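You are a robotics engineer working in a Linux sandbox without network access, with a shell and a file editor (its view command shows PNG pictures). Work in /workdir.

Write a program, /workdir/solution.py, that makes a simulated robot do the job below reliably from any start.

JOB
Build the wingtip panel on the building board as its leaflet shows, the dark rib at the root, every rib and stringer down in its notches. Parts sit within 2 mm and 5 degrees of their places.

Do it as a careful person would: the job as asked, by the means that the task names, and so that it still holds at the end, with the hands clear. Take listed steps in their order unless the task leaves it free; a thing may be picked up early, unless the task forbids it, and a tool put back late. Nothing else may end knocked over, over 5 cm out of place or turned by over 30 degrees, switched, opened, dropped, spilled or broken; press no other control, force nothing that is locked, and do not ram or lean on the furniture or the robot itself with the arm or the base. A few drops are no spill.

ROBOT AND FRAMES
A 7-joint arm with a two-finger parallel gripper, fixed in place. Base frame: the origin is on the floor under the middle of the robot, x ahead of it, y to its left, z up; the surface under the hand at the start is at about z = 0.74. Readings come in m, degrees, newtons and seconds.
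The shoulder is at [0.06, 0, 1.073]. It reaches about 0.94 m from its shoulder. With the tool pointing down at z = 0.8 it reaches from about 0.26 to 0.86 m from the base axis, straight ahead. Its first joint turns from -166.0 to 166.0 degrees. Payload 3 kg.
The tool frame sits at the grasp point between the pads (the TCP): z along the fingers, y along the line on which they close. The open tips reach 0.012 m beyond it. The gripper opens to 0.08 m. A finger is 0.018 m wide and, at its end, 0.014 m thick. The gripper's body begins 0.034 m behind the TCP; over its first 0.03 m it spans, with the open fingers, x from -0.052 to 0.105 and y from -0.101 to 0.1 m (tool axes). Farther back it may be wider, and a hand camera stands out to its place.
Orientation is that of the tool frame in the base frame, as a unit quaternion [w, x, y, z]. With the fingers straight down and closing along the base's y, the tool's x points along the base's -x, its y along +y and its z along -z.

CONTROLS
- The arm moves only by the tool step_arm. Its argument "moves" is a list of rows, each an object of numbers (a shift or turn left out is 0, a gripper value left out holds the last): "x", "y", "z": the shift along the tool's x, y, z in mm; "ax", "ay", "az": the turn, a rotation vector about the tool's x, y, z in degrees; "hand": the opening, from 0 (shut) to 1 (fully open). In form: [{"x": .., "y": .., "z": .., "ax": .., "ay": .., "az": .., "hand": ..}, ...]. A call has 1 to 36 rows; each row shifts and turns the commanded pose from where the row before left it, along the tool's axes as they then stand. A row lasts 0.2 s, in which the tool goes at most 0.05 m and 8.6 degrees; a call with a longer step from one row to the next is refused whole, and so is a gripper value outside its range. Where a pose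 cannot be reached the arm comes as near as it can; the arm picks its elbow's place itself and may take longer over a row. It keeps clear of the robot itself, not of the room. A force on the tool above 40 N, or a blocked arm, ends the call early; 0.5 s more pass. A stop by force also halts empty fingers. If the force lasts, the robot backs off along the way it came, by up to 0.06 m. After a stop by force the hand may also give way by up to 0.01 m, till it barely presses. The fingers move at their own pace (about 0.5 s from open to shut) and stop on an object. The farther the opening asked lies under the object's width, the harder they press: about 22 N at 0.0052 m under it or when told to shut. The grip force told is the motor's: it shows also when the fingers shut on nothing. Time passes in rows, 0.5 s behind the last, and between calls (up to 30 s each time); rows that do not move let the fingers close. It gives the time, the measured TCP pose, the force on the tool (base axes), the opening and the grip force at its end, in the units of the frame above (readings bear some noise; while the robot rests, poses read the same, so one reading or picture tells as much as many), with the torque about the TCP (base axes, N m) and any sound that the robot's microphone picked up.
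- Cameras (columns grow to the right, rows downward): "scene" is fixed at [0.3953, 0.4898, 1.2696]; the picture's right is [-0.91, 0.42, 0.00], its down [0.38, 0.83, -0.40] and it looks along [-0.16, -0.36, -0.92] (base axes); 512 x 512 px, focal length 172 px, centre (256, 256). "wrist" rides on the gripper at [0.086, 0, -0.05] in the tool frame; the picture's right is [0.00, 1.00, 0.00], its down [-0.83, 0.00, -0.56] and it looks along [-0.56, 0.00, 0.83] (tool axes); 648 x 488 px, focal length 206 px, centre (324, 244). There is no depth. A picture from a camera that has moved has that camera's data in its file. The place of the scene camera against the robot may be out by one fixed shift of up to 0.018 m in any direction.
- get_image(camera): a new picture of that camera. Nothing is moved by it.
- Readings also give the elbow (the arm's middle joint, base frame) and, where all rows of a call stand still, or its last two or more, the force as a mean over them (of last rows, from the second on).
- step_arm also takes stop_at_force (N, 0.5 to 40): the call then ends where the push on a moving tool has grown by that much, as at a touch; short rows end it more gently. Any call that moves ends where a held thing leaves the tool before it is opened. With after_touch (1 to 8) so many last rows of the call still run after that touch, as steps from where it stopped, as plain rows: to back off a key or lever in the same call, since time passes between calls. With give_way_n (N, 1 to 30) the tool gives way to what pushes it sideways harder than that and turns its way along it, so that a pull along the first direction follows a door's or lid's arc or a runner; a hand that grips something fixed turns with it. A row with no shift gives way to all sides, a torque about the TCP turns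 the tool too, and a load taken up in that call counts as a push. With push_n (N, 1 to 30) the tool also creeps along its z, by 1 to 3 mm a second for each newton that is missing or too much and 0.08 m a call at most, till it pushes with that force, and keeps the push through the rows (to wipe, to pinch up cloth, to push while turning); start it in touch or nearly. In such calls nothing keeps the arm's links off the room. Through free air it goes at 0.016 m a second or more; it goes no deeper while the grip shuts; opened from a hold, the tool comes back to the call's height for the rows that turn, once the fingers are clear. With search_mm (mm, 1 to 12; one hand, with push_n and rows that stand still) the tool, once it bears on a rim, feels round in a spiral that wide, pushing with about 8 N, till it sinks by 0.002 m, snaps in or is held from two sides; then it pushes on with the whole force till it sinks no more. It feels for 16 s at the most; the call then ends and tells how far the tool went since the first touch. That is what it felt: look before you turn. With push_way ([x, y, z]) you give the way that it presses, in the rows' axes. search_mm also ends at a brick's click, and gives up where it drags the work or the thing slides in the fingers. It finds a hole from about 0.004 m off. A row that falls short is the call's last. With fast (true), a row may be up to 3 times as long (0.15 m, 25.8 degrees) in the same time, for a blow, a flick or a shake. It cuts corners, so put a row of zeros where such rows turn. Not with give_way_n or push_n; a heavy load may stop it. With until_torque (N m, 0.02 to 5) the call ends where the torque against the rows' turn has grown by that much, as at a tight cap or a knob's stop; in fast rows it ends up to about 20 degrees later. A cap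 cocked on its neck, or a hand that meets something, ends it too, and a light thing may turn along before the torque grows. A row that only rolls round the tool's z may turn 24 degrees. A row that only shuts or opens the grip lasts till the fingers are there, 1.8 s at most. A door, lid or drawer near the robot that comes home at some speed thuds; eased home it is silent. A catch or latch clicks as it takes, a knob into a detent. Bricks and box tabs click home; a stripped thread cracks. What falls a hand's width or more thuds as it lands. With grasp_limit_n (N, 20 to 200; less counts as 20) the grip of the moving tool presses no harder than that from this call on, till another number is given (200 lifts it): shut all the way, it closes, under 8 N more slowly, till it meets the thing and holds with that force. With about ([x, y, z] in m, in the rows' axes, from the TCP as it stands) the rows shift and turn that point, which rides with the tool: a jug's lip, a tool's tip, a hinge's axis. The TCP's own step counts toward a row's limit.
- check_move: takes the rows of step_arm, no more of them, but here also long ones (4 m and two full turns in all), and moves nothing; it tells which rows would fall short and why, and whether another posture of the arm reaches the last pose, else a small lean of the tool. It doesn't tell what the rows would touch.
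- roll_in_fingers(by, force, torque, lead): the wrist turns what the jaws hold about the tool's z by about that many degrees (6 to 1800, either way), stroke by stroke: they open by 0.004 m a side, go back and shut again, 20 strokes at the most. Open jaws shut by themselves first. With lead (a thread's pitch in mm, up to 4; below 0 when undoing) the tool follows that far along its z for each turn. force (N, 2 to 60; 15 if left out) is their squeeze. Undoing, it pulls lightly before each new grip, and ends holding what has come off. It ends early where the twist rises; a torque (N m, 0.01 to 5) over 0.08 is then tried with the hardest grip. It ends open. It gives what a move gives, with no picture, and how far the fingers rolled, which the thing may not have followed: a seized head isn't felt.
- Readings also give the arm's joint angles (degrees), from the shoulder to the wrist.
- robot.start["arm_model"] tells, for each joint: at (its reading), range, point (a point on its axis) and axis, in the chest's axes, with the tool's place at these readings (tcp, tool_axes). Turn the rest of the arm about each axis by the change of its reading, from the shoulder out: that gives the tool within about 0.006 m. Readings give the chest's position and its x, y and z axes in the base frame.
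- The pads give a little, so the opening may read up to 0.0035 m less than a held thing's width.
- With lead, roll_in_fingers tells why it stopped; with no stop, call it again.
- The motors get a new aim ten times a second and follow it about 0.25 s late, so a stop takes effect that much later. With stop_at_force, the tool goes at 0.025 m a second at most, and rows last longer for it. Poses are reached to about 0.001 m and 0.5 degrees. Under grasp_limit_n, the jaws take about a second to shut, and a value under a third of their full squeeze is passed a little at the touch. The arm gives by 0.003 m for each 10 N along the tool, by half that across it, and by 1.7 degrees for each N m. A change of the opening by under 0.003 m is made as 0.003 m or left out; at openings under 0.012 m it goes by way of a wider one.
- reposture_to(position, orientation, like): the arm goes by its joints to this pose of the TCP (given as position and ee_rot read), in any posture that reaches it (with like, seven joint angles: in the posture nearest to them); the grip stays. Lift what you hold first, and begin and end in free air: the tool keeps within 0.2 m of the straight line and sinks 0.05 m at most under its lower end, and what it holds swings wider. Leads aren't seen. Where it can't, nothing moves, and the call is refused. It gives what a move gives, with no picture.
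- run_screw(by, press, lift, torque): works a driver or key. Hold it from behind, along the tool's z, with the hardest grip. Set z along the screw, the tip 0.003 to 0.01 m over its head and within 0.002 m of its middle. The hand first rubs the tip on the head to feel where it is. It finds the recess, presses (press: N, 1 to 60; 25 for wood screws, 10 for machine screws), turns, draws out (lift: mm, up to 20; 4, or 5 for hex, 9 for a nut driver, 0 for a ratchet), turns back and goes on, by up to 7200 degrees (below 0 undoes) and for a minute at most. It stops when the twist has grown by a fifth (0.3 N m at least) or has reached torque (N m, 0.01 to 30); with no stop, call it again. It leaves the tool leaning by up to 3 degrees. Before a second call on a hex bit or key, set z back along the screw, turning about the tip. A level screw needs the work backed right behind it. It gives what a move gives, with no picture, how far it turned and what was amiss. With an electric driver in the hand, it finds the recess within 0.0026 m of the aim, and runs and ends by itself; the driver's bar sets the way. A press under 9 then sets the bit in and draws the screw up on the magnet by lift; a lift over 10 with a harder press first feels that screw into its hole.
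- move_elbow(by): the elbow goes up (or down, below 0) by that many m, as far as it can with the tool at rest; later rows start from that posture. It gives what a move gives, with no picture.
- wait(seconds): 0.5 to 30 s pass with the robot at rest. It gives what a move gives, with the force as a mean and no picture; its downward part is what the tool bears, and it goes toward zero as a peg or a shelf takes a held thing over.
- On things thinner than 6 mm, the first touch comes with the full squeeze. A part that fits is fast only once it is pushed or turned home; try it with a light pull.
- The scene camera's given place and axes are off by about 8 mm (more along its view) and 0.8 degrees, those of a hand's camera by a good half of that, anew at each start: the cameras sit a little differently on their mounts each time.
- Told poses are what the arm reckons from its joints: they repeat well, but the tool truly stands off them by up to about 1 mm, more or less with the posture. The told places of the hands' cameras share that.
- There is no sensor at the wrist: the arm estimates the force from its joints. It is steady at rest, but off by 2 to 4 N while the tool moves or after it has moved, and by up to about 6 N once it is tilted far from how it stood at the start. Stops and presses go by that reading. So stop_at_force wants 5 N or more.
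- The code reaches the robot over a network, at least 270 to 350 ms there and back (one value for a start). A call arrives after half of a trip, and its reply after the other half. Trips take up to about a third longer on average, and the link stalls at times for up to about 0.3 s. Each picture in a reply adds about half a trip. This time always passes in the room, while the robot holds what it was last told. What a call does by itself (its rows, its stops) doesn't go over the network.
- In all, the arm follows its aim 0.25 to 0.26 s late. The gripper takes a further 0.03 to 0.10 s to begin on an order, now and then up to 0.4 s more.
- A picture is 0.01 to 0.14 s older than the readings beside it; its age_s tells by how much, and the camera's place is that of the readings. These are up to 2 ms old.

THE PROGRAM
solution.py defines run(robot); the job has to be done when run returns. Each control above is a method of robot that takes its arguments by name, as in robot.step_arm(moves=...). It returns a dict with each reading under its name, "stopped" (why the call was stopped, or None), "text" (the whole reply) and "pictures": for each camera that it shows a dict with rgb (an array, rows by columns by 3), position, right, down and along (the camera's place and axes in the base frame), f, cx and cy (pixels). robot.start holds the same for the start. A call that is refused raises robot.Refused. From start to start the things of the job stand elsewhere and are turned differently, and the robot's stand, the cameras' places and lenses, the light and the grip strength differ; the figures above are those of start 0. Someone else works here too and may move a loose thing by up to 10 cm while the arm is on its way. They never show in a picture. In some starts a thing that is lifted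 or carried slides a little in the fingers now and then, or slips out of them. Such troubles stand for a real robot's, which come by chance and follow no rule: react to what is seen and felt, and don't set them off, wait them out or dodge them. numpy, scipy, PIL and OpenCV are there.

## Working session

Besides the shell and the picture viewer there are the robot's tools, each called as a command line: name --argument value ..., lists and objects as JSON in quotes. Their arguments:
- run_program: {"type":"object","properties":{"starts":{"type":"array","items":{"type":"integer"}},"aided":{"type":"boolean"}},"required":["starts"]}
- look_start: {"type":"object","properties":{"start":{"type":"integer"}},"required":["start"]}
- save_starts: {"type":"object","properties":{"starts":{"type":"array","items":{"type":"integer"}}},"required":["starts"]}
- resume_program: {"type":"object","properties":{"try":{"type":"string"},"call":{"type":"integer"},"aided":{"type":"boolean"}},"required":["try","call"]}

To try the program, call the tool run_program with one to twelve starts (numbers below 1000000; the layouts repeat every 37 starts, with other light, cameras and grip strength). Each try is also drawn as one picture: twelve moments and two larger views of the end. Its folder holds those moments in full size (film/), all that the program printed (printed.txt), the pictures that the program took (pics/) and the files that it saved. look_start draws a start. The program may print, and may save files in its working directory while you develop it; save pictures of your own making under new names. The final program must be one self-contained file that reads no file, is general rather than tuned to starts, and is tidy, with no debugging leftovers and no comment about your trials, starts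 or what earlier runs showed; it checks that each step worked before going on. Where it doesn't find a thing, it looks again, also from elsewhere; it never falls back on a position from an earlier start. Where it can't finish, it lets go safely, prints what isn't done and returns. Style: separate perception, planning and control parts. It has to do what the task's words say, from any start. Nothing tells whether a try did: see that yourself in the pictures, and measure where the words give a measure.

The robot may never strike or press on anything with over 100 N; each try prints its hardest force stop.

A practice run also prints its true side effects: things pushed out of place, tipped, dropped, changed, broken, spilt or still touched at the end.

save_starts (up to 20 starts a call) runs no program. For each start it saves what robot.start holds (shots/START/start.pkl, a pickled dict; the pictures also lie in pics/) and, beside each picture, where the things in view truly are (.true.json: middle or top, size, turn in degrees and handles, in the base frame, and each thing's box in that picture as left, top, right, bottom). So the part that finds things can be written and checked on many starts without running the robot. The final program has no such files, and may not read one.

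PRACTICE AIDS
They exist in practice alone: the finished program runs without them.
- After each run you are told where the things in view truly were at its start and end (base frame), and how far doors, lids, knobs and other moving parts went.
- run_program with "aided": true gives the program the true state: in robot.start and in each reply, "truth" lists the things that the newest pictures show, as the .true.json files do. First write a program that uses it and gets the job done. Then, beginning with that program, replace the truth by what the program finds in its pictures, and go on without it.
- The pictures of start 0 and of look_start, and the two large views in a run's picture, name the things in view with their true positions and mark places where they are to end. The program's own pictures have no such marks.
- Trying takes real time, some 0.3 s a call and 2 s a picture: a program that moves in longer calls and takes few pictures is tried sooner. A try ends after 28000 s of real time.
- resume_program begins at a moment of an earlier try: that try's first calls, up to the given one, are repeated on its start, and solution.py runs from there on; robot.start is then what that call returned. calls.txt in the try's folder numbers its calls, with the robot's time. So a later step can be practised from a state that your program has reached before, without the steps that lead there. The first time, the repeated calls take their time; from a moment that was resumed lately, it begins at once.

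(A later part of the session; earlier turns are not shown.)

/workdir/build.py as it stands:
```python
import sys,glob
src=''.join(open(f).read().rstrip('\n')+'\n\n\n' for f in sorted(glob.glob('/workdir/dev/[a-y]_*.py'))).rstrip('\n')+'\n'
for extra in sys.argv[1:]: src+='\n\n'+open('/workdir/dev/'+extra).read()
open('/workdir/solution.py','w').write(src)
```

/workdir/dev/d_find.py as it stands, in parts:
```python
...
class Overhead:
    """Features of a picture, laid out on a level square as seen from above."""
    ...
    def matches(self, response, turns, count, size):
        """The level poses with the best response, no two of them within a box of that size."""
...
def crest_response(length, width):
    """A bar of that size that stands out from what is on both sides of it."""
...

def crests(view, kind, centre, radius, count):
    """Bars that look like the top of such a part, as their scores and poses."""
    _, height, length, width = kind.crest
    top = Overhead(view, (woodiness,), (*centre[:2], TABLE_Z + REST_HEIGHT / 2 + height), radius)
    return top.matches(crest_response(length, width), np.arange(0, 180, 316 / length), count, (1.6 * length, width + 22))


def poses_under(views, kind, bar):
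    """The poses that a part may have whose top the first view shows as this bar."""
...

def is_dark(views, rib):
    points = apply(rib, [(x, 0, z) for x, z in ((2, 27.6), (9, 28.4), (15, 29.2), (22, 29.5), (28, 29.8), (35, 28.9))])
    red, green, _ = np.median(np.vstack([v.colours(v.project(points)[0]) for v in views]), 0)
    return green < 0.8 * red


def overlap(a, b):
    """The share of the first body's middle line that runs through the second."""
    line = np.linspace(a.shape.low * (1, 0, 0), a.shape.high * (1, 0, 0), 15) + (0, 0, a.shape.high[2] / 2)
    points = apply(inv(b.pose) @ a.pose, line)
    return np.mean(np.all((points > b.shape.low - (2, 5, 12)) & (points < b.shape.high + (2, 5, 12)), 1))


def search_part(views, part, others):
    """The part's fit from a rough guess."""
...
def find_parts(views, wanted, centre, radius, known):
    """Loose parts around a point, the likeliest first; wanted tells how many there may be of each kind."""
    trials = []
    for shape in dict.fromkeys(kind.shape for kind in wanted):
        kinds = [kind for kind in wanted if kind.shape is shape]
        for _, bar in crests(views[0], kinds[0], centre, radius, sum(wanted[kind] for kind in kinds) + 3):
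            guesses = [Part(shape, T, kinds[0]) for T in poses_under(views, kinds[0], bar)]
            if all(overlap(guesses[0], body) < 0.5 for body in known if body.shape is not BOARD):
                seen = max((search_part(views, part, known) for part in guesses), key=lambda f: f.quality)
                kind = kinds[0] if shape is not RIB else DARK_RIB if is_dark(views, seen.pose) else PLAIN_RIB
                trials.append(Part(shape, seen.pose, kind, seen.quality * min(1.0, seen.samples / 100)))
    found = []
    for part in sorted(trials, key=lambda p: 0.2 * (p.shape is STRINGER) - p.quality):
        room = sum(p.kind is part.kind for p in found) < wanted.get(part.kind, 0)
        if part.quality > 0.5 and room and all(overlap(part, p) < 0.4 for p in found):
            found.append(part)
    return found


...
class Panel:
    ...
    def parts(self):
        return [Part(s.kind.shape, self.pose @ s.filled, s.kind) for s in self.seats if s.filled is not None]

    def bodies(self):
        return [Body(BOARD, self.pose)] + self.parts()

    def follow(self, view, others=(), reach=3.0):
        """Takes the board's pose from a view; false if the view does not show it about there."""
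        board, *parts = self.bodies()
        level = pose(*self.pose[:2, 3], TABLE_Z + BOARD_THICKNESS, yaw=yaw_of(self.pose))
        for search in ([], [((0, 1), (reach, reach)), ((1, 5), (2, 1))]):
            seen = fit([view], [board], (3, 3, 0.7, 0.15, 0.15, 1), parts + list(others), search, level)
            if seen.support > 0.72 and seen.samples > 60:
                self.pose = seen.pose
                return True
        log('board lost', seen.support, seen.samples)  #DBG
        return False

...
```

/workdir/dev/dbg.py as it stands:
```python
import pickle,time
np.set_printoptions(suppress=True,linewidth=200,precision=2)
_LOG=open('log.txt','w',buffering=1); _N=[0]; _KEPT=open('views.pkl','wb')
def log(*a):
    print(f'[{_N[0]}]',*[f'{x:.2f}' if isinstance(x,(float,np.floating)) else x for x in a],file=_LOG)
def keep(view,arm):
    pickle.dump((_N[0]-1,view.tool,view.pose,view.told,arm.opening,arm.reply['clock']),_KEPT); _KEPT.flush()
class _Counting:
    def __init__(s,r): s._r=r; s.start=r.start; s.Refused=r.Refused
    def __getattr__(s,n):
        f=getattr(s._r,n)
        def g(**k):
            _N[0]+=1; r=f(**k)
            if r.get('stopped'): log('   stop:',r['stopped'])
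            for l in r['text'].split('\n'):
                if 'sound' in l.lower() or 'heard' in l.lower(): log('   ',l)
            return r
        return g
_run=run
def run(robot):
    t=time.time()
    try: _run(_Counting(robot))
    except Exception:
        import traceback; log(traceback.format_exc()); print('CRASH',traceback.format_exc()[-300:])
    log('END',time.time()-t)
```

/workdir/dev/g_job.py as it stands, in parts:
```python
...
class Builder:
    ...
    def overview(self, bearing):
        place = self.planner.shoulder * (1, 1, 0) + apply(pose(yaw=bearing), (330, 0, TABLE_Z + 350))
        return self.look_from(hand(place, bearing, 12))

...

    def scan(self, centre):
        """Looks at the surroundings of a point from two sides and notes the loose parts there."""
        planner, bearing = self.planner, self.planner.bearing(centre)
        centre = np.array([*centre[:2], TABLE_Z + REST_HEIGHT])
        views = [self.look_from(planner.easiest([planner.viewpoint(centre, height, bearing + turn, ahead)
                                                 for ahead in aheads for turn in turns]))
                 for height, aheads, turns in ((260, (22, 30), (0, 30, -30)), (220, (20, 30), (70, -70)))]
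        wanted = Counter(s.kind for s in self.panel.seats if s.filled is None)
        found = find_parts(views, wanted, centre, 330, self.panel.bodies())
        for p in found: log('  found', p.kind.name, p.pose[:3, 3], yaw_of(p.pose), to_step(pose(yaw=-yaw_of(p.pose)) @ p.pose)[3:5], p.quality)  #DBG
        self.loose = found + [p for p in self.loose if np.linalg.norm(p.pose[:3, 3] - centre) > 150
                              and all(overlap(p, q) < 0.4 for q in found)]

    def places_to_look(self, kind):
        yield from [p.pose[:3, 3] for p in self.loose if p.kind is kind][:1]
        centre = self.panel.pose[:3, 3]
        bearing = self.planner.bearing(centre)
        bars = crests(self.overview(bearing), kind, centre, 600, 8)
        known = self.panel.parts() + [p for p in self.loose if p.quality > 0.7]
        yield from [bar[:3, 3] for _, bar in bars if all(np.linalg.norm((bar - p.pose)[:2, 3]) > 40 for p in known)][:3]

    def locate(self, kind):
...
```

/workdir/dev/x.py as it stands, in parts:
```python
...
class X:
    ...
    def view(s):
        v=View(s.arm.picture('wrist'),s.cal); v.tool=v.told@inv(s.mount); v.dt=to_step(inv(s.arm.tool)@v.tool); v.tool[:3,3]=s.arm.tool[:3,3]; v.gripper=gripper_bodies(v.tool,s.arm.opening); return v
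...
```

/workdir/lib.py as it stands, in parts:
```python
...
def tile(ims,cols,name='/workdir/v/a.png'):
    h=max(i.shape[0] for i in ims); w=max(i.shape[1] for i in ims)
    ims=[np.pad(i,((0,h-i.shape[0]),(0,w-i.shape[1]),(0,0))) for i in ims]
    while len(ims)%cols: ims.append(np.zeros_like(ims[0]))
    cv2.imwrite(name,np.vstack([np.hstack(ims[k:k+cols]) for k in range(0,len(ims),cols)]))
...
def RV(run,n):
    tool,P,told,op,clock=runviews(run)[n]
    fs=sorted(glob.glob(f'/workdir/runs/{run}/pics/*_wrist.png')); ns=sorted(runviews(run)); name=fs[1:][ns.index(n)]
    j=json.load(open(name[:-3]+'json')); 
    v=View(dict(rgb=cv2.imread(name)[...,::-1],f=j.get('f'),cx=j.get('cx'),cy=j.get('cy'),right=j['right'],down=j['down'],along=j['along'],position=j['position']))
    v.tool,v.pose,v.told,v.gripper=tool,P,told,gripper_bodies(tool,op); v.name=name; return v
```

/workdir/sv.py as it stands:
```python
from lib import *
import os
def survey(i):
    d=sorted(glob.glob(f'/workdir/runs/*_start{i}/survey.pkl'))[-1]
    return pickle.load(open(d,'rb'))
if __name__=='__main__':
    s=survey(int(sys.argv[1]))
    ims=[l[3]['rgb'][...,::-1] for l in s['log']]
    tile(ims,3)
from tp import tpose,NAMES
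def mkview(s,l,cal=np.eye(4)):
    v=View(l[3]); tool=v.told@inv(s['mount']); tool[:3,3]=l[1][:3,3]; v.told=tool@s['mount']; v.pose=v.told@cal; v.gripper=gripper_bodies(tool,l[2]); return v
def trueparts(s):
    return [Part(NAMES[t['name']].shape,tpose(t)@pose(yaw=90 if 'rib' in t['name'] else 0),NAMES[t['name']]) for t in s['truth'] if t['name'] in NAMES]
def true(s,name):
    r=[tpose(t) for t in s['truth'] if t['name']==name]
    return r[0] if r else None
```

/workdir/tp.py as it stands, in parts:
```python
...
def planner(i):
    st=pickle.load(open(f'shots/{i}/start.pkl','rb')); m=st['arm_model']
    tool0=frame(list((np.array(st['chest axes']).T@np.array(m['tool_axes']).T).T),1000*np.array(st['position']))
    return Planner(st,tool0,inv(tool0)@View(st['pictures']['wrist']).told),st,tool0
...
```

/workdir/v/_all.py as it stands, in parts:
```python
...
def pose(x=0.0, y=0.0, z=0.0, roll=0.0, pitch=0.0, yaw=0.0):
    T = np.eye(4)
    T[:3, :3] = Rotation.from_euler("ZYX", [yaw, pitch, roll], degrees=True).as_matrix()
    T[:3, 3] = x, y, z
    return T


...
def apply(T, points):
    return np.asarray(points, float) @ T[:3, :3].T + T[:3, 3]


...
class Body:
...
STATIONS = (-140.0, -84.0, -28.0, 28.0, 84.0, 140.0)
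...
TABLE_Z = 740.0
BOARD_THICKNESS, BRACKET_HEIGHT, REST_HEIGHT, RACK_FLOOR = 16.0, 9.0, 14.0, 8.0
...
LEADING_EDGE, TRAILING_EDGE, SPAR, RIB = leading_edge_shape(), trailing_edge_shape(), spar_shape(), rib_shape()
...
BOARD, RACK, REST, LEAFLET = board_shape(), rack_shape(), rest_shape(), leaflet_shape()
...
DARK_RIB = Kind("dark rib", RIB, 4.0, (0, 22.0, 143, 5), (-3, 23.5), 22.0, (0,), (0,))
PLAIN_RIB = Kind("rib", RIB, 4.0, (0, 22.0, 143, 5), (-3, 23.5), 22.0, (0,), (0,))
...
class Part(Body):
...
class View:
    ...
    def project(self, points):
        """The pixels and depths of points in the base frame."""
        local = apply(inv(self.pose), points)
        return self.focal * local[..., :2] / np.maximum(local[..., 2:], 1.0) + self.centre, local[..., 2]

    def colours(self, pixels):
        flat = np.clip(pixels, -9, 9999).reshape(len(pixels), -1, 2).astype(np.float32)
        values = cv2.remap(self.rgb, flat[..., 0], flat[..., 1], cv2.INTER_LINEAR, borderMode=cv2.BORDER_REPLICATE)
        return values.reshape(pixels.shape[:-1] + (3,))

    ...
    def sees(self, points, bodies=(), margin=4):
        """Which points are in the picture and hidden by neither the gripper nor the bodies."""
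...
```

```bash
cd /workdir && ls runs | tail -5 && ls runs/014_start3 runs/014_start3/film && cut -c1-170 runs/014_start3/log.txt | grep -v -e filled -e hold | tail -70
```

```text
013_start7
013_start8
013_start9
014_start3
015_start3
runs/014_start3:
calls.txt
film
film.png
log.txt
pics
printed.txt
solution.py
views.pkl

runs/014_start3/film:
00_0s.png
01_14s.png
02_34s.png
03_59s.png
04_78s.png
05_93s.png
06_111s.png
07_124s.png
08_149s.png
09_177s.png
10_200s.png
11_235s.png
[30]   align 2 [-0.27  0.35 -0.27  0.06 -0.27 -0.14] 0.27 0.73
[32]   align 3 [-0.25  0.4  -0.26  0.13 -0.25 -0.12] 0.25 0.74
[34]   align 4 [ 0.06 -0.33  0.22  0.22 -0.25 -0.04] 0.07 0.43
[36]   align 5 [ 0.18 -0.18  0.28  0.29 -0.23 -0.04] 0.19 0.28
[38]   align 6 [-0.14 -0.14  0.15  0.33 -0.2  -0.03] 0.14 0.21
[39] DOWN (0, 0) None 9.92 10.40 [ 1.5  0.7 -0.3] [0.03 0.12 0.21]
[40]   sits [ 0.32 -0.28  1.95  0.39 -0.22 -0.  ]
[46] INSPECT trailing edge at x 0, y -75 mm [ 0.2  -0.28 -0.24  0.33 -0.02  0.  ] 0.86 0.84
[46] ===== leading edge at x 0, y 73 mm
[46] grip 0.30 [ 0.   0.  13.5 -0.  -0.   0. ] [0. 0. 0. 0. 0. 0.]
[48]   near [-0.33  0.45 -1.14  0.13  0.06  0.01] 0.97 0.94 245.62
[50]   down None [ 0.27 -0.31  0.68 -0.07  0.03 -0.05] [0.  1.  1.8]
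[51]   shut 15.00 [0.3 0.9 2.1]
[55]   align 0 [ 0.12 -0.41 11.03  0.13  0.05  0.19] 0.13 0.94
[57]   align 1 [ 0.19  0.46  0.6   0.1   0.08 -0.15] 0.19 0.87
[59]   align 2 [-0.23  0.28 -0.49  0.09  0.07  0.19] 0.23 0.81
[61]   align 3 [ 0.05  0.42 -0.26  0.09  0.1  -0.29] 0.05 1.23
[63]   align 4 [-0.44 -1.09  0.87  0.1   0.08  0.15] 0.44 1.50
[65]   align 5 [ 0.23  0.31 -0.49  0.04  0.1   0.11] 0.23 0.62
[67]   align 6 [ 0.46  0.17 -0.77  0.02  0.09  0.08] 0.46 0.39
[69]   align 7 [-0.06  1.02  0.05 -0.02  0.11  0.08] 0.06 1.23
[71]   align 8 [ 0.42  0.1  -0.05 -0.05  0.09  0.07] 0.42 0.30
[73]   align 9 [ 0.11  0.01  0.04 -0.05  0.09 -0.29] 0.12 0.80
[75]   align 10 [ 0.15 -0.34 -0.13 -0.13  0.07  0.05] 0.15 0.48
[77]   align 11 [ 0.27 -0.25 -0.31 -0.15  0.07  0.04] 0.27 0.37
[79]   align 12 [-0.01 -0.22  0.6  -0.17  0.06  0.05] 0.01 0.35
[80] DOWN (0, 0) None 11.64 12.20 [ 1.6  1.4 -0.2] [-0.04  0.23  0.05]
[81]   sits [-0.13 -0.06  0.62 -0.22  0.07  0.02]
[87] INSPECT trailing edge at x 0, y -75 mm [ 0.29 -0.39 -0.54  0.02 -0.16  0.15] 0.85 0.81
[87] INSPECT leading edge at x 0, y 73 mm [ 0.01  0.02 -0.51  0.24 -0.06  0.02] 0.90 0.88
[87] ===== spar at x 0, y 19 mm
[87] grip 0.03 [ 0.  0. 20.  0. -0. -0.] [  0.   0.   0.   0.   0. 180.]
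[89]   near [-0.81  0.69 -1.44  0.08  0.01  0.07] 0.95 0.80 318.77
[91]   down None [-0.3  -0.52  0.04 -0.2   0.06  0.34] [ 2.1 -1.   0.2]
[92]   shut 5.40 [ 2.1 -1.   0.4]
[96]   align 0 [-0.65 -0.37 12.63 -0.05  0.18 -0.21] 0.65 0.94
[98]   align 1 [-0.31 -0.44 -0.22  0.05 -0.18  0.06] 0.31 0.59
[100]   align 2 [-0.26 -0.57 -0.53  0.1  -0.32  0.03] 0.27 0.66
[102]   align 3 [-0.41 -0.55  0.37  0.13 -0.34  0.02] 0.42 0.61
[104]   align 4 [-0.56 -0.26  0.33 -0.28 -0.19  0.03] 0.56 0.34
[106]   align 5 [ 0.38  0.4   0.07 -0.38 -0.24  0.03] 0.38 0.48
[108]   align 6 [-0.09 -0.17  0.08 -0.41 -0.21  0.04] 0.09 0.29
[109]    stop: stopped in row 8: the force on the tool changed by as much as was asked; the commanded pose now lies on the row's line, as far along as the tool got
[109] DOWN (0, 0) stopped in row 8: the force on the tool changed by as much as was asked; the commanded pose now lies on the row's line, as far along as the tool got 13.
[110]   sits [-0.26 -0.39 -0.44  0.02 -0.06  0.01]
[116] INSPECT trailing edge at x 0, y -75 mm [ 0.32 -0.16 -0.27  0.34 -0.04 -0.05] 0.86 0.86
[116] INSPECT leading edge at x 0, y 73 mm [-0.09 -0.26 -0.11  0.39 -0.07  0.01] 0.92 0.85
[116] INSPECT spar at x 0, y 19 mm [ 0.2  -0.53 -0.51 -1.06 -0.05  0.05] 0.87 0.77
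[116] ===== dark rib at x -140, y 0 mm
[122]   found rib [312.04 704.31 748.84] 55.61 [-0.07 -0.06] 0.86
[122]   found rib [227.97 762.32 748.24] 55.61 [ 0.02 -0.01] 0.83
[122]   found rib [284.05 724.06 748.13] 55.60 [ 0.11 -0.04] 0.83
[122]   found rib [199.86 781.38 748.17] 55.62 [-0.03 -0.02] 0.78
[122]   found rib [171.81 800.73 748.11] 55.63 [0.15 0.04] 0.72
[126]   found stringer [720.89 226.62 754.7 ] 67.54 [-0.03 -0.05] 0.86
[126]   found stringer [690.37 239.19 755.  ] 67.53 [ 0.08 -0.09] 0.80
[126]   found rib [503.28 441.31 755.98] 136.07 [-0.02  0.01] 0.51
[130]   found rib [199.94 781.9  746.95] 55.48 [-0.09 -0.06] 0.83
[130]   found rib [171.59 801.11 746.97] 55.55 [ 0.28 -0.03] 0.80
[130]   found rib [228.13 762.53 747.08] 55.62 [-0.1  -0.03] 0.78
[130]   found rib [284.27 723.8  747.4 ] 55.57 [ 0.13 -0.01] 0.77
[130]   found rib [312.56 704.45 747.09] 55.55 [-0.03 -0.02] 0.74
[130]   found dark rib [256.3  743.21 746.86] 55.59 [-0.24 -0.01] 0.71
[130] grip 0.00 [ -3.   -0.   23.5   0.    0.  180. ] [0. 0. 0. 0. 0. 0.]
[132]   near [-0.25 -0.38  0.08  0.05 -0.02  0.02] 0.89 0.59 112.83
[134]   down None [-0.01 -0.12  0.34 -0.06 -0.04  0.07] [ 0.4 -0.9  1.1]
[135]   shut 3.20 [ 1.3  0.5 -0.1]
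[139] board lost 0.71 1014.85
[139] SETBACK the board is no longer where it was seen
[139] END 115.46
```

View /workdir/start0/pics/000_scene.png

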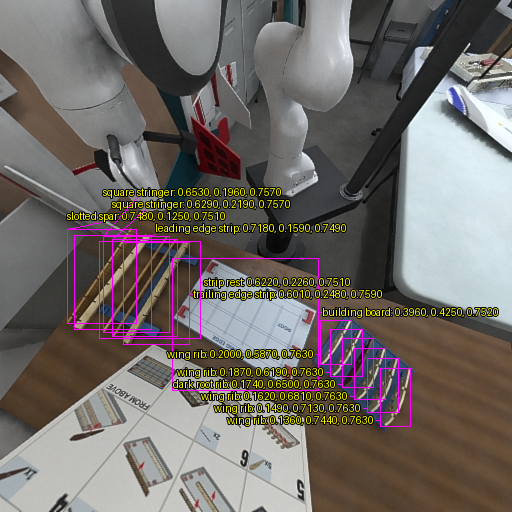

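```bash
cd /workdir && python3 - <<'E'
import re
p='dev/d_find.py'; s=open(p).read()
s=s.replace('''def is_dark(views, rib):
    points = apply(rib, [(x, 0, z) for x, z in ((2, 27.6), (9, 28.4), (15, 29.2), (22, 29.5), (28, 29.8), (35, 28.9))])
    red, green, _ = np.median(np.vstack([v.colours(v.project(points)[0]) for v in views]), 0)
    return green < 0.8 * red
''','''def top_colour(views, part):
    shape = part.shape
    if shape is RIB:
        points = [(x, 0, z) for x, z in ((2, 27.6), (9, 28.4), (15, 29.2), (22, 29.5), (28, 29.8), (35, 28.9))]
    else:
        points = [(x + 28, 0, part.kind.crest[1]) for x in STATIONS[:-1]]
    return np.median(np.vstack([v.colours(v.project(apply(part.pose, points))[0]) for v in views]), 0)
''')
s=s.replace('''        for _, bar in crests(views[0], kinds[0], centre, radius, sum(wanted[kind] for kind in kinds) + 3):
            guesses = [Part(shape, T, kinds[0]) for T in poses_under(views, kinds[0], bar)]
            if all(overlap(guesses[0], body) < 0.5 for body in known if body.shape is not BOARD):
                seen = max((search_part(views, part, known) for part in guesses), key=lambda f: f.quality)
                kind = kinds[0] if shape is not RIB else DARK_RIB if is_dark(views, seen.pose) else PLAIN_RIB
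                trials.append(Part(shape, seen.pose, kind, seen.quality * min(1.0, seen.samples / 100)))
''','''        for bar in crests(views[0], kinds[0], centre, radius, known)[:sum(wanted[kind] for kind in kinds) + 4]:
            guesses = [Part(shape, T, kinds[0]) for T in poses_under(views, kinds[0], bar)]
            seen = max((search_part(views, part, known) for part in guesses), key=lambda f: f.quality)
            part = Part(shape, seen.pose, kinds[0], seen.quality * min(1.0, seen.samples / 100))
            red, green, blue = top_colour(views, part)
            if shape is RIB:
                part.kind = DARK_RIB if green < 0.8 * red else PLAIN_RIB
            if blue < 0.88 * red and all(v.sees(part.pose[None, :3, 3]) for v in views):
                trials.append(part)
''')
s=s.replace('''def crests(view, kind, centre, radius, count):
    """Bars that look like the top of such a part, as their scores and poses."""
    _, height, length, width = kind.crest
    top = Overhead(view, (woodiness,), (*centre[:2], TABLE_Z + REST_HEIGHT / 2 + height), radius)
    return top.matches(crest_response(length, width), np.arange(0, 180, 316 / length), count, (1.6 * length, width + 22))
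''','''def crests(view, kind, centre, radius, known):
    """The poses of bars that look like the top of such a part and belong to nothing known, the likeliest first."""
    def is_known(bar):
        line = apply(bar, np.outer(np.linspace(-0.5, 0.5, 15), (length, 0, 0)))
        pixels = view.project(line)[0]
        return np.mean(view.sees(line, leaflets)) < 0.5 or np.median(taken.query(pixels)[0]) < 4

    _, height, length, width = kind.crest
    leaflets = [body for body in known if body.shape is LEAFLET]
    taken = cKDTree(np.vstack([(-99, -99)] + [view.project(apply(b.pose, b.shape.points))[0] for b in known if b.shape.wooden]))
    top = Overhead(view, (woodiness,), (*centre[:2], TABLE_Z + REST_HEIGHT / 2 + height), radius)
    bars = top.matches(crest_response(length, width), np.arange(0, 180, 316 / length), 30, (1.6 * length, width + 22))
    return [bar for _, bar in bars if not is_known(bar)]
''')
s=s.replace("seen.support > 0.72 and seen.samples > 60","seen.support > 0.58 and seen.samples > 60")
open(p,'w').write(s)
p='dev/g_job.py'; s=open(p).read()
s=s.replace("found = find_parts(views, wanted, centre, 330, self.panel.bodies())","found = find_parts(views, wanted, centre, 330, self.fixtures())")
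s=s.replace('''        bars = crests(self.overview(bearing), kind, centre, 600, 8)
        known = self.panel.parts() + [p for p in self.loose if p.quality > 0.7]
        yield from [bar[:3, 3] for _, bar in bars if all(np.linalg.norm((bar - p.pose)[:2, 3]) > 40 for p in known)][:3]
''','''        known = self.fixtures() + [p for p in self.loose if p.quality > 0.7]
        yield from [bar[:3, 3] for bar in crests(self.overview(bearing), kind, centre, 600, known)[:3]]
''')
s=s.replace('''    def scan(self, centre):''','''    def fixtures(self):
        leaflet = self.planner.leaflet
        return self.panel.bodies() + ([] if leaflet is None else [Body(LEAFLET, leaflet)])

    def scan(self, centre):''')
open(p,'w').write(s)
E
cat t9.py; python3 build.py dbg.py
```

```text
from sv import *
import sv
for i in map(int,sys.argv[1:]) if sys.argv[1:] else range(13):
    DEBUG=len(sys.argv)>1; globals()['find_parts'].__globals__['DEBUG']=DEBUG
    s=survey(i); cal,B=pickle.load(open(f'v/cal{i}.pkl','rb')); Bt=true(s,'building board')@pose(y=1,z=16)
    vs=[mkview(s,s['log'][k],cal) for k in range(len(s['log']))]
    f=find_leaflet(vs[1:3],Body(BOARD,Bt)); L=true(s,'leaflet')
    print(i,f' leaf {to_step(inv(L@pose(y=-96.5))@f.pose)[[0,1,2,5]] if L is not None else f.pose[:3,3]} {f.support:.2f} {f.samples:.0f}')
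    tp=trueparts(s)
    for tag,kinds in (('strip rest',{TRAILING:1,LEADING:1,SLOTTED_SPAR:1,SQUARE_STRINGER:2}),('rib holder',{PLAIN_RIB:6})):
        ks=[k for k,l in enumerate(s['log']) if l[0]==tag]
        if not ks: print('   no',tag); continue
        t0=time.time(); views=[vs[k] for k in ks]
        found=find_parts(views,kinds,true(s,tag)[:3,3],330 if tag[0]=='s' else 220,[Body(BOARD,Bt)])
        out=f'   {time.time()-t0:.1f}s n{len(found)}'
        for p in found:
            q=min(tp,key=lambda q:np.linalg.norm(q.pose[:3,3]-p.pose[:3,3])); e=to_step(inv(q.pose)@p.pose)
            if p.kind.symmetric and abs(e[5])>90: e=to_step(inv(q.pose@pose(yaw=180))@p.pose)
            name=('dark rib' if is_dark(views,p.pose) else 'rib') if p.shape is RIB else p.kind.name
            bad=name!=q.kind.name or np.abs(e[:3]).max()>3 or np.abs(e[3:]).max()>2
            out+=f' | {name[:4]} {p.quality:.2f}'+(f' BAD {q.kind.name} {e.round(1)}' if bad else '')
        print(out)
```

run_program --starts '[3]'

```text
start 3: the program ran to its end; ended at 357 s after 240 calls; force stops 0; side effects: wp rib0 is still touched; picture: runs/016_start3/film.png
truly, at the start (base frame, m): building board middle [0.433, 0.484, 0.752], turned -44.0 degrees; leading edge strip middle [0.612, 0.272, 0.763], turned 67.0 degrees; trailing edge strip middle [0.654, 0.254, 0.759], turned 67.0 degrees; slotted spar middle [0.753, 0.213, 0.765], turned 67.0 degrees; dark root rib middle [0.256, 0.743, 0.763], turned -35.0 degrees; wing rib middle [0.2, 0.781, 0.763], turned -35.0 degrees; wing rib middle [0.172, 0.801, 0.763], turned -35.0 degrees; wing rib middle [0.228, 0.762, 0.763], turned -35.0 degrees; wing rib middle [0.284, 0.724, 0.763], turned -35.0 degrees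; wing rib middle [0.312, 0.704, 0.763], turned -35.0 degrees; square stringer middle [0.691, 0.239, 0.757], turned 67.0 degrees; square stringer middle [0.721, 0.226, 0.757], turned 67.0 degrees; rib holder middle [0.242, 0.753, 0.747], turned -35.0 degrees
truly, at the end (base frame, m): building board middle [0.433, 0.484, 0.752], turned -44.0 degrees; leading edge strip middle [0.485, 0.537, 0.765], turned -44.0 degrees; trailing edge strip middle [0.381, 0.43, 0.761], turned -44.0 degrees; slotted spar middle [0.447, 0.498, 0.767], turned 136.0 degrees; dark root rib middle [0.333, 0.581, 0.795], turned -44.0 degrees; wing rib middle [0.2, 0.781, 0.763], turned -35.0 degrees; wing rib middle [0.172, 0.801, 0.763], turned -35.0 degrees; wing rib middle [0.228, 0.762, 0.763], turned -35.0 degrees; wing rib middle [0.284, 0.724, 0.763], turned -35.0 degrees; wing rib middle [0.312, 0.704, 0.763], turned -35.0 degrees; square stringer middle [0.691, 0.239, 0.757], turned 67.0 degrees; square stringer middle [0.721, 0.226, 0.757], turned 67.0 degrees; rib holder middle [0.242, 0.753, 0.747], turned -35.0 degrees; leaflet middle [0.583, 0.725, 0.873], turned -46.0 degrees
the dark rib does not go into its seat
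```

```bash
cd /workdir && sed -n '/===== dark rib/,$p' runs/016_start3/log.txt | cut -c1-170 | head -120; grep -c . runs/016_start3/log.txt
```

```text
[86] ===== dark rib at x -140, y 0 mm
[92]   found rib [199.23 781.5  747.48] 55.77 [ 0.03 -0.03] 0.82
[92]   found rib [283.97 724.53 746.68] 55.77 [-0.24 -0.04] 0.82
[92]   found rib [227.37 762.32 747.28] 55.79 [-0.16 -0.03] 0.79
[92]   found dark rib [255.57 743.66 746.59] 55.82 [-0.   -0.05] 0.79
[92]   found rib [171.08 800.4  747.73] 55.91 [ 0.09 -0.  ] 0.77
[92]   found rib [312.15 705.27 746.69] 55.77 [-0.13 -0.04] 0.76
[92] grip 0.01 [ -3.    0.   23.5   0.   -0.  180. ] [0. 0. 0. 0. 0. 0.]
[94]   near [-0.1  -1.19  0.06 -0.04 -0.01 -0.01] 0.91 0.60 103.50
[96]   down None [-0.14 -0.01  0.45 -0.16 -0.16  0.27] [1.1 0.1 0.4]
[97]   shut 3.20 [ 0.7 -0.8 -0.2]
[98]   hold [-0.58 -0.18  0.09  0.51 -0.04  0.23] 0.82 0.52 3.20
[101]   hold [-0.15  0.17  0.31  0.04  0.53 -0.1 ] 0.80 0.79 3.20
[101]   filled [ 0.24 -0.16 -0.38  0.04] [-0.06  0.11 -0.35  0.06] [-0.37 -0.22 -0.65  0.05]
[101]   align 0 [-0.65  0.41 11.39  0.21  0.41 -0.18] 0.65 0.63
[103]   hold [-0.27 -0.02  0.04 -0.    0.18 -0.04] 0.73 0.74 3.20
[103]   filled [ 0.24 -0.12 -0.38  0.04] [-0.06  0.14 -0.29  0.05] [-0.3  -0.12 -0.62  0.06]
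[103]   align 1 [-0.48  0.29  0.35  0.44  0.2  -0.21] 0.48 0.55
[105]   hold [-0.04  0.05  0.18  0.    0.22 -0.04] 0.72 0.74 3.20
[105]   filled [ 0.25 -0.09 -0.38  0.04] [-0.1   0.16 -0.24  0.05] [-0.28 -0.05 -0.61  0.06]
[105]   align 2 [-0.48  0.26  0.49  0.44  0.43 -0.26] 0.48 0.59
[107]   hold [ 0.    0.02  0.18  0.    0.12 -0.02] 0.73 0.75 3.20
[107]   filled [ 0.23 -0.06 -0.37  0.05] [-0.09  0.17 -0.22  0.04] [-0.3   0.04 -0.59  0.03]
[107]   align 3 [-0.16 -0.15  0.48  0.44  0.55  0.22] 0.17 0.42
[109]   hold [ 0.05 -0.02  0.16 -0.    0.12  0.04] 0.71 0.76 3.20
[109]   filled [ 0.2  -0.11 -0.36  0.03] [-0.11  0.15 -0.18  0.05] [-0.3   0.02 -0.57  0.05]
[109]   align 4 [-0.5  -0.37 -0.09 -0.01  0.42 -0.25] 0.50 0.68
[111]   hold [-0.02  0.01  0.06 -0.01 -0.01 -0.03] 0.73 0.74 3.20
[111]   filled [ 0.19 -0.13 -0.34  0.05] [-0.09  0.21 -0.19  0.07] [-0.25  0.07 -0.56  0.07]
[111]   align 5 [0.1  0.25 0.4  0.22 0.07 0.16] 0.10 0.44
[113]   hold [-0.    0.01  0.02  0.    0.05  0.  ] 0.74 0.78 3.20
[113]   filled [ 0.18 -0.11 -0.34  0.06] [-0.12  0.15 -0.17  0.08] [-0.2   0.06 -0.56  0.09]
[113]   align 6 [0.15 0.06 0.43 0.22 0.1  0.17] 0.15 0.27
[114]    stop: stopped in row 12: the force on the tool changed by as much as was asked; the commanded pose now lies on the row's line, as far along as the tool got
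[114] DOWN (0, 0) stopped in row 12: the force on the tool changed by as much as was asked; the commanded pose now lies on the row's line, as far along as the tool got 26
[115]   hold [ 0.31  0.03  0.11  0.01 -0.17 -0.08] 0.73 0.64 3.20
[115]   filled [ 0.2  -0.09 -0.32  0.06] [-0.4   0.37 -0.18 -0.03] [-0.13  0.18 -0.6  -0.01]
[115]   sits [ 0.67  0.39  9.14  0.2  -0.08  0.21]
[117]   hold [-0.29  0.02 -0.01  0.02  0.24  0.03] 0.70 0.76 3.20
[117]   filled [ 0.18 -0.07 -0.32  0.09] [-0.44  0.25 -0.19 -0.03] [-0.14  0.08 -0.55  0.04]
[117]   align 0 [ 0.32  0.06  0.41  0.25  0.2  -0.02] 0.32 0.09
[119]   hold [-0.03 -0.1  -0.08 -0.07 -0.04  0.05] 0.69 0.75 3.20
[119]   filled [ 0.17 -0.09 -0.31  0.1 ] [-0.42  0.2  -0.2  -0.06] [-0.19  0.1  -0.52  0.03]
[119]   align 1 [ 0.32 -0.27  0.29  0.17  0.16  0.04] 0.32 0.32
[121]   hold [ 0.    0.04  0.03  0.01  0.04 -0.01] 0.72 0.83 3.20
[121]   filled [ 0.19 -0.01 -0.33  0.12] [-0.47  0.24 -0.21 -0.03] [-0.2   0.2  -0.53  0.06]
[121]   align 2 [ 0.23 -0.01  0.07  0.17  0.19  0.03] 0.23 0.05
[123]   hold [-0.01  0.02  0.09  0.02  0.09 -0.  ] 0.73 0.80 3.20
[123]   filled [ 0.19  0.04 -0.33  0.11] [-0.46  0.38 -0.2   0.01] [-0.18  0.21 -0.52  0.06]
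[123]   align 3 [-0.63  0.19 -0.02  0.19  0.26  0.04] 0.63 0.24
[125]   hold [ 0.01  0.01 -0.05 -0.   -0.06 -0.01] 0.74 0.75 3.20
[125]   filled [ 0.15 -0.11 -0.28  0.09] [-0.44  0.33 -0.21  0.04] [-0.16  0.13 -0.5   0.07]
[125]   align 4 [ 0.23  0.27 -0.05  0.22  0.24 -0.  ] 0.23 0.27
[127]   hold [ 0.01  0.01  0.01  0.03 -0.01  0.01] 0.74 0.74 3.20
[127]   filled [ 0.17 -0.03 -0.29  0.07] [-0.46  0.23 -0.21 -0.01] [-0.16  0.19 -0.51  0.09]
[127]   align 5 [ 0.3   0.1  -0.2   0.23  0.22  0.02] 0.30 0.14
[129]   hold [-0.04 -0.02 -0.07 -0.03  0.04 -0.  ] 0.75 0.75 3.20
[129]   filled [ 0.15 -0.08 -0.28  0.07] [-0.44  0.31 -0.2  -0.04] [-0.15  0.14 -0.5   0.07]
[129]   align 6 [ 0.16  0.35 -0.18  0.2   0.26 -0.  ] 0.16 0.35
[131]   hold [ 0.02 -0.    0.01  0.01 -0.04  0.01] 0.73 0.75 3.20
[131]   filled [ 0.15 -0.07 -0.27  0.09] [-0.43  0.36 -0.22 -0.01] [-0.15  0.18 -0.51  0.07]
[131]   align 7 [-0.13  0.23 -0.07  0.21  0.23  0.02] 0.13 0.26
[132]    stop: stopped in row 10: the force on the tool changed by as much as was asked; the commanded pose now lies on the row's line, as far along as the tool got
[132] DOWN (0, 0) stopped in row 10: the force on the tool changed by as much as was asked; the commanded pose now lies on the row's line, as far along as the tool got 25
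[133]   hold [ 0.07  0.02 -0.04 -0.01 -0.09 -0.04] 0.72 0.53 3.20
[133]   filled [ 0.24 -0.03 -0.26  0.07] [-0.26  0.31 -0.21 -0.04] [ 0.12  0.19 -0.5   0.05]
[133]   sits [ 0.38 -0.12  9.4   0.21  0.1   0.22]
[135]   hold [-0.06 -0.06  0.01 -0.02  0.05  0.05] 0.71 0.78 3.20
[135]   filled [ 0.3   0.09 -0.28  0.08] [-0.26  0.43 -0.24  0.06] [ 0.15  0.28 -0.52  0.04]
[135]   align 0 [-0.46 -0.21  0.34  0.16  0.17  0.09] 0.46 0.33
[137]   hold [ 0.02 -0.   -0.   -0.    0.    0.02] 0.75 0.75 3.20
[137]   filled [ 0.31  0.02 -0.26  0.08] [-0.26  0.32 -0.22  0.01] [ 0.15  0.17 -0.5   0.05]
[137]   align 1 [ 0.58 -0.07  0.17  0.13  0.22 -0.32] 0.59 0.48
[139]   hold [-0.05  0.03 -0.02 -0.    0.03 -0.05] 0.72 0.73 3.20
[139]   filled [ 0.32  0.03 -0.26  0.08] [-0.25  0.21 -0.22  0.01] [ 0.16  0.14 -0.5   0.06]
[139]   align 2 [ 0.19  0.7  -0.2   0.13  0.23  0.15] 0.19 0.88
[141]   hold [ 0.02 -0.04  0.02 -0.02 -0.03  0.04] 0.75 0.76 3.20
[141]   filled [ 0.31  0.01 -0.25  0.07] [-0.27  0.29 -0.21  0.  ] [ 0.17  0.12 -0.5   0.05]
[141]   align 3 [-0.24 -0.01 -0.21  0.13  0.2  -0.21] 0.24 0.27
[143]   hold [0.   0.02 0.   0.01 0.03 0.01] 0.72 0.75 3.20
[143]   filled [ 0.31  0.03 -0.26  0.09] [-0.25  0.3  -0.21  0.02] [ 0.18  0.12 -0.5   0.04]
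[143]   align 4 [ 0.32  0.38 -0.19  0.15  0.23 -0.17] 0.32 0.59
[145]   hold [-0.02 -0.06  0.01 -0.04  0.    0.01] 0.72 0.74 3.20
[145]   filled [ 0.3  -0.   -0.25  0.07] [-0.25  0.25 -0.2  -0.01] [ 0.19  0.1  -0.49  0.04]
[145]   align 5 [ 0.34 -0.06 -0.42  0.1   0.27  0.16] 0.34 0.26
[147]   hold [ 0.01  0.    0.09 -0.04  0.05  0.  ] 0.73 0.75 3.20
[147]   filled [ 0.33  0.03 -0.26  0.09] [-0.24  0.2  -0.2  -0.03] [ 0.19  0.14 -0.49  0.06]
[147]   align 6 [-0.45 -0.31  0.06  0.06  0.32  0.17] 0.45 0.52
[149]   hold [-0.   -0.02  0.04 -0.01  0.03  0.02] 0.72 0.74 3.20
[149]   filled [ 0.33  0.04 -0.26  0.09] [-0.23  0.27 -0.2  -0.01] [ 0.19  0.14 -0.49  0.07]
[149]   align 7 [-0.32 -0.57  0.16  0.07  0.35 -0.2 ] 0.32 0.81
[151]   hold [ 0.02  0.01 -0.03 -0.02 -0.01 -0.02] 0.74 0.75 3.20
[151]   filled [ 0.33  0.01 -0.25  0.07] [-0.26  0.3  -0.21 -0.01] [ 0.15  0.12 -0.49  0.04]
[151]   align 8 [ 0.51 -0.14  0.06  0.04  0.35 -0.23] 0.51 0.43
[153]   hold [-0.04 -0.03  0.04 -0.03  0.05  0.02] 0.70 0.76 3.20
[153]   filled [ 0.32  0.02 -0.25  0.06] [-0.26  0.26 -0.2  -0.01] [ 0.17  0.13 -0.49  0.04]
[153]   align 9 [ 0.48 -0.14 -0.02 -0.02  0.4   0.3 ] 0.49 0.52
[155]   hold [-0.02  0.03  0.25 -0.01  0.22 -0.04] 0.74 0.85 3.20
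[155]   filled [ 0.34  0.06 -0.26  0.08] [-0.27  0.34 -0.21  0.01] [ 0.16  0.17 -0.5   0.07]
[155]   align 10 [-0.46  0.03  0.43 -0.02  0.65 -0.23] 0.47 0.32
[157]   hold [ 0.03  0.01  0.03  0.03 -0.03  0.02] 0.74 0.73 3.20
[157]   filled [ 0.32  0.04 -0.26  0.07] [-0.27  0.29 -0.18  0.01] [ 0.18  0.15 -0.49  0.08]
[157]   align 11 [ 0.31  0.55  0.41  0.24  0.16 -0.21] 0.31 0.82
[159]   hold [-0.    0.    0.02 -0.    0.02 -0.01] 0.70 0.72 3.20
[159]   filled [ 0.33  0.06 -0.27  0.08] [-0.27  0.33 -0.18  0.01] [ 0.19  0.13 -0.49  0.09]
[159]   align 12 [-0.3  -0.02  0.36  0.24  0.15  0.34] 0.31 0.44
[161]   hold [ 0.02  0.03  0.01  0.04 -0.02 -0.02] 0.73 0.72 3.20
[161]   filled [ 0.34  0.1  -0.27  0.05] [-0.28  0.34 -0.17  0.01] [ 0.19  0.16 -0.49  0.08]
[161]   align 13 [ 0.15  0.36  0.24  0.27  0.16 -0.02] 0.15 0.38
[162]    stop: stopped in row 11: the force on the tool changed by as much as was asked; the commanded pose now lies on the row's line, as far along as the tool got
[162] DOWN (0.4, 0) stopped in row 11: the force on the tool changed by as much as was asked; the commanded pose now lies on the row's line, as far along as the tool got 
[163]   hold [ 0.01  0.05 -0.06  0.01 -0.04 -0.07] 0.74 0.54 3.20
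[163]   filled [ 0.34  0.05 -0.25  0.08] [-0.23  0.35 -0.17 -0.  ] [ 0.18  0.07 -0.48  0.07]
[163]   sits [ 0.49 -0.    9.88  0.3   0.12  0.13]
[165]   hold [-0.02 -0.02  0.02 -0.    0.05  0.03] 0.70 0.72 3.20
[165]   filled [ 0.35  0.11 -0.26  0.07] [-0.27  0.33 -0.17  0.03] [ 0.16  0.15 -0.49  0.1 ]
[165]   align 0 [ 0.78  0.1  -0.21  0.27  0.16 -0.04] 0.78 0.15
[167]   hold [0.01 0.01 0.04 0.02 0.02 0.01] 0.71 0.72 3.20
[167]   filled [ 0.32  0.02 -0.24  0.05] [-0.22  0.32 -0.18  0.  ] [ 0.16  0.16 -0.49  0.1 ]
[167]   align 1 [-0.43  0.42 -0.12  0.32  0.2  -0.07] 0.43 0.50
324
```

View /workdir/runs/016_start3/film.png

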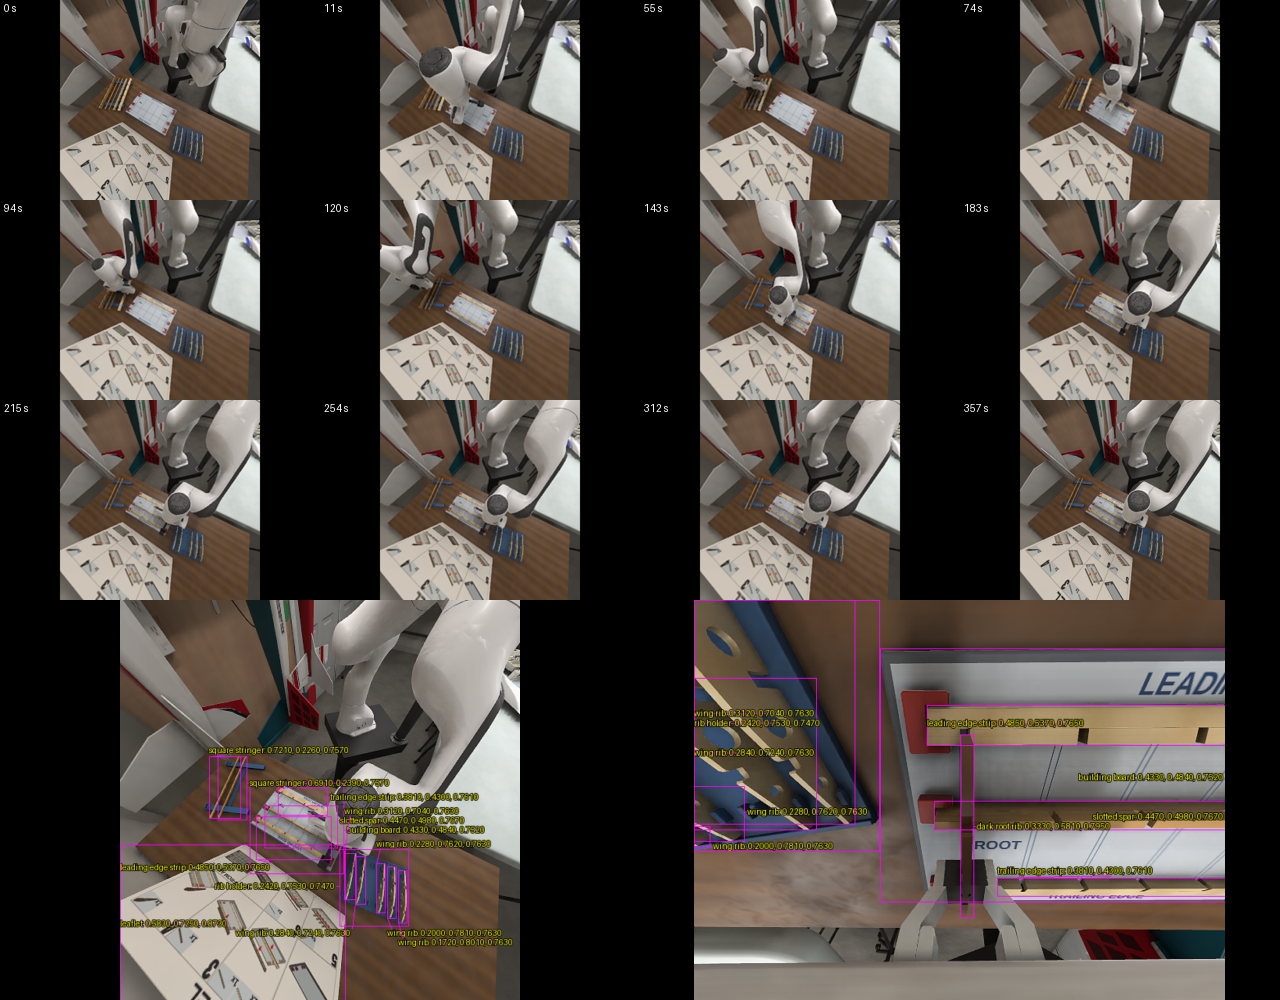

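```bash
cd /workdir && sed -n '/===== dark rib/,$p' runs/016_start3/log.txt | sed 's/stopped in row.*as far along as the tool got/STOP/' | grep -B4 -A3 DOWN | grep -v -e stop: -e '--' | awk '/align/{a=$0;next} /DOWN/{print a; print} /sits/{print}' | cut -c1-170
```

```text
[113]   align 6 [0.15 0.06 0.43 0.22 0.1  0.17] 0.15 0.27
[114] DOWN (0, 0) STOP 26.43 16.30 [ 0.3  0.  -0.7] [0.   0.12 0.09]
[115]   sits [ 0.67  0.39  9.14  0.2  -0.08  0.21]
[131]   align 7 [-0.13  0.23 -0.07  0.21  0.23  0.02] 0.13 0.26
[132] DOWN (0, 0) STOP 25.93 15.70 [0.5 1.3 0.3] [-0.13  0.14  0.15]
[133]   sits [ 0.38 -0.12  9.4   0.21  0.1   0.22]
[161]   align 13 [ 0.15  0.36  0.24  0.27  0.16 -0.02] 0.15 0.38
[162] DOWN (0.4, 0) STOP 26.24 15.40 [-0.9 -0.2  2.3] [-0.03  0.06  0.14]
[163]   sits [ 0.49 -0.    9.88  0.3   0.12  0.13]
[171]   align 3 [-0.18 -0.18  0.04  0.23  0.11  0.03] 0.18 0.22
[172] DOWN (-0.4, 0) STOP 26.04 23.40 [ 1.3 -0.4  1.3] [0.06 0.18 0.17]
[173]   sits [-1.21 -0.22  1.94  0.21  0.94  0.12]
[179]   align 2 [-0.05  0.05  0.54  0.44  0.38 -0.06] 0.05 0.13
[180] DOWN (0, 0.4) STOP 26.54 23.80 [ 1.5  0.8 -0.1] [-0.1   0.21  0.12]
[181]   sits [-0.67  0.18  1.9   0.34  1.28  0.05]
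[199]   align 8 [-0.28 -0.06 -0.08  0.3   0.22  0.07] 0.28 0.15
[200] DOWN (0, -0.4) STOP 25.92 22.70 [ 0.3 -0.5  1.4] [0.09 0.1  0.2 ]
[201]   sits [-0.8  -0.06  2.5   0.29  1.14 -0.06]
[213]   align 5 [-0.    0.06 -0.24  0.21 -0.28 -0.01] 0.00 0.07
[214] DOWN (0.5, 0.5) STOP 25.76 14.40 [ 0.2 -1.9 -0.8] [0.17 0.13 0.1 ]
[215]   sits [-0.03  0.09  9.96  0.18 -0.11 -0.11]
[219]   align 1 [-0.12 -0.11 -0.17  0.24 -0.36 -0.01] 0.12 0.12
[220] DOWN (-0.5, -0.5) STOP 25.83 20.80 [0.6 0.3 0.5] [0.01 0.15 0.14]
[221]   sits [-1.15 -0.38  4.04  0.29  0.17 -0.17]
[231]   align 4 [ 0.03 -0.09 -0.33  0.38 -0.11  0.09] 0.03 0.21
[232] DOWN (0.5, -0.5) STOP 25.67 21.60 [ 1.1  1.2 -0.5] [-0.03  0.18  0.12]
[233]   sits [-0.68 -0.32  3.5   0.45  0.58 -0.11]
[237]   align 1 [-0.06 -0.13  0.5   0.64  0.1  -0.02] 0.06 0.15
[238] DOWN (-0.5, 0.5) STOP 26.50 22.50 [ 2.8  0.1 -0.7] [0.16 0.27 0.27]
[239]   sits [-1.02  0.28  3.15  0.72  0.85 -0.11]
```

```bash
cd /workdir && cat > t10.py <<'E'
from lib import *
r='016_start3'
ims=[]
for n in (112,114):
    v=RV(r,n); im=cv2.resize(np.clip(v.rgb[...,::-1]*1.3,0,255).astype(np.uint8)[60:420,230:430],None,fx=3,fy=3,interpolation=cv2.INTER_CUBIC); ims.append(im)
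tile(ims,2)
E
python3 t10.py
```

```text
(no output)
```

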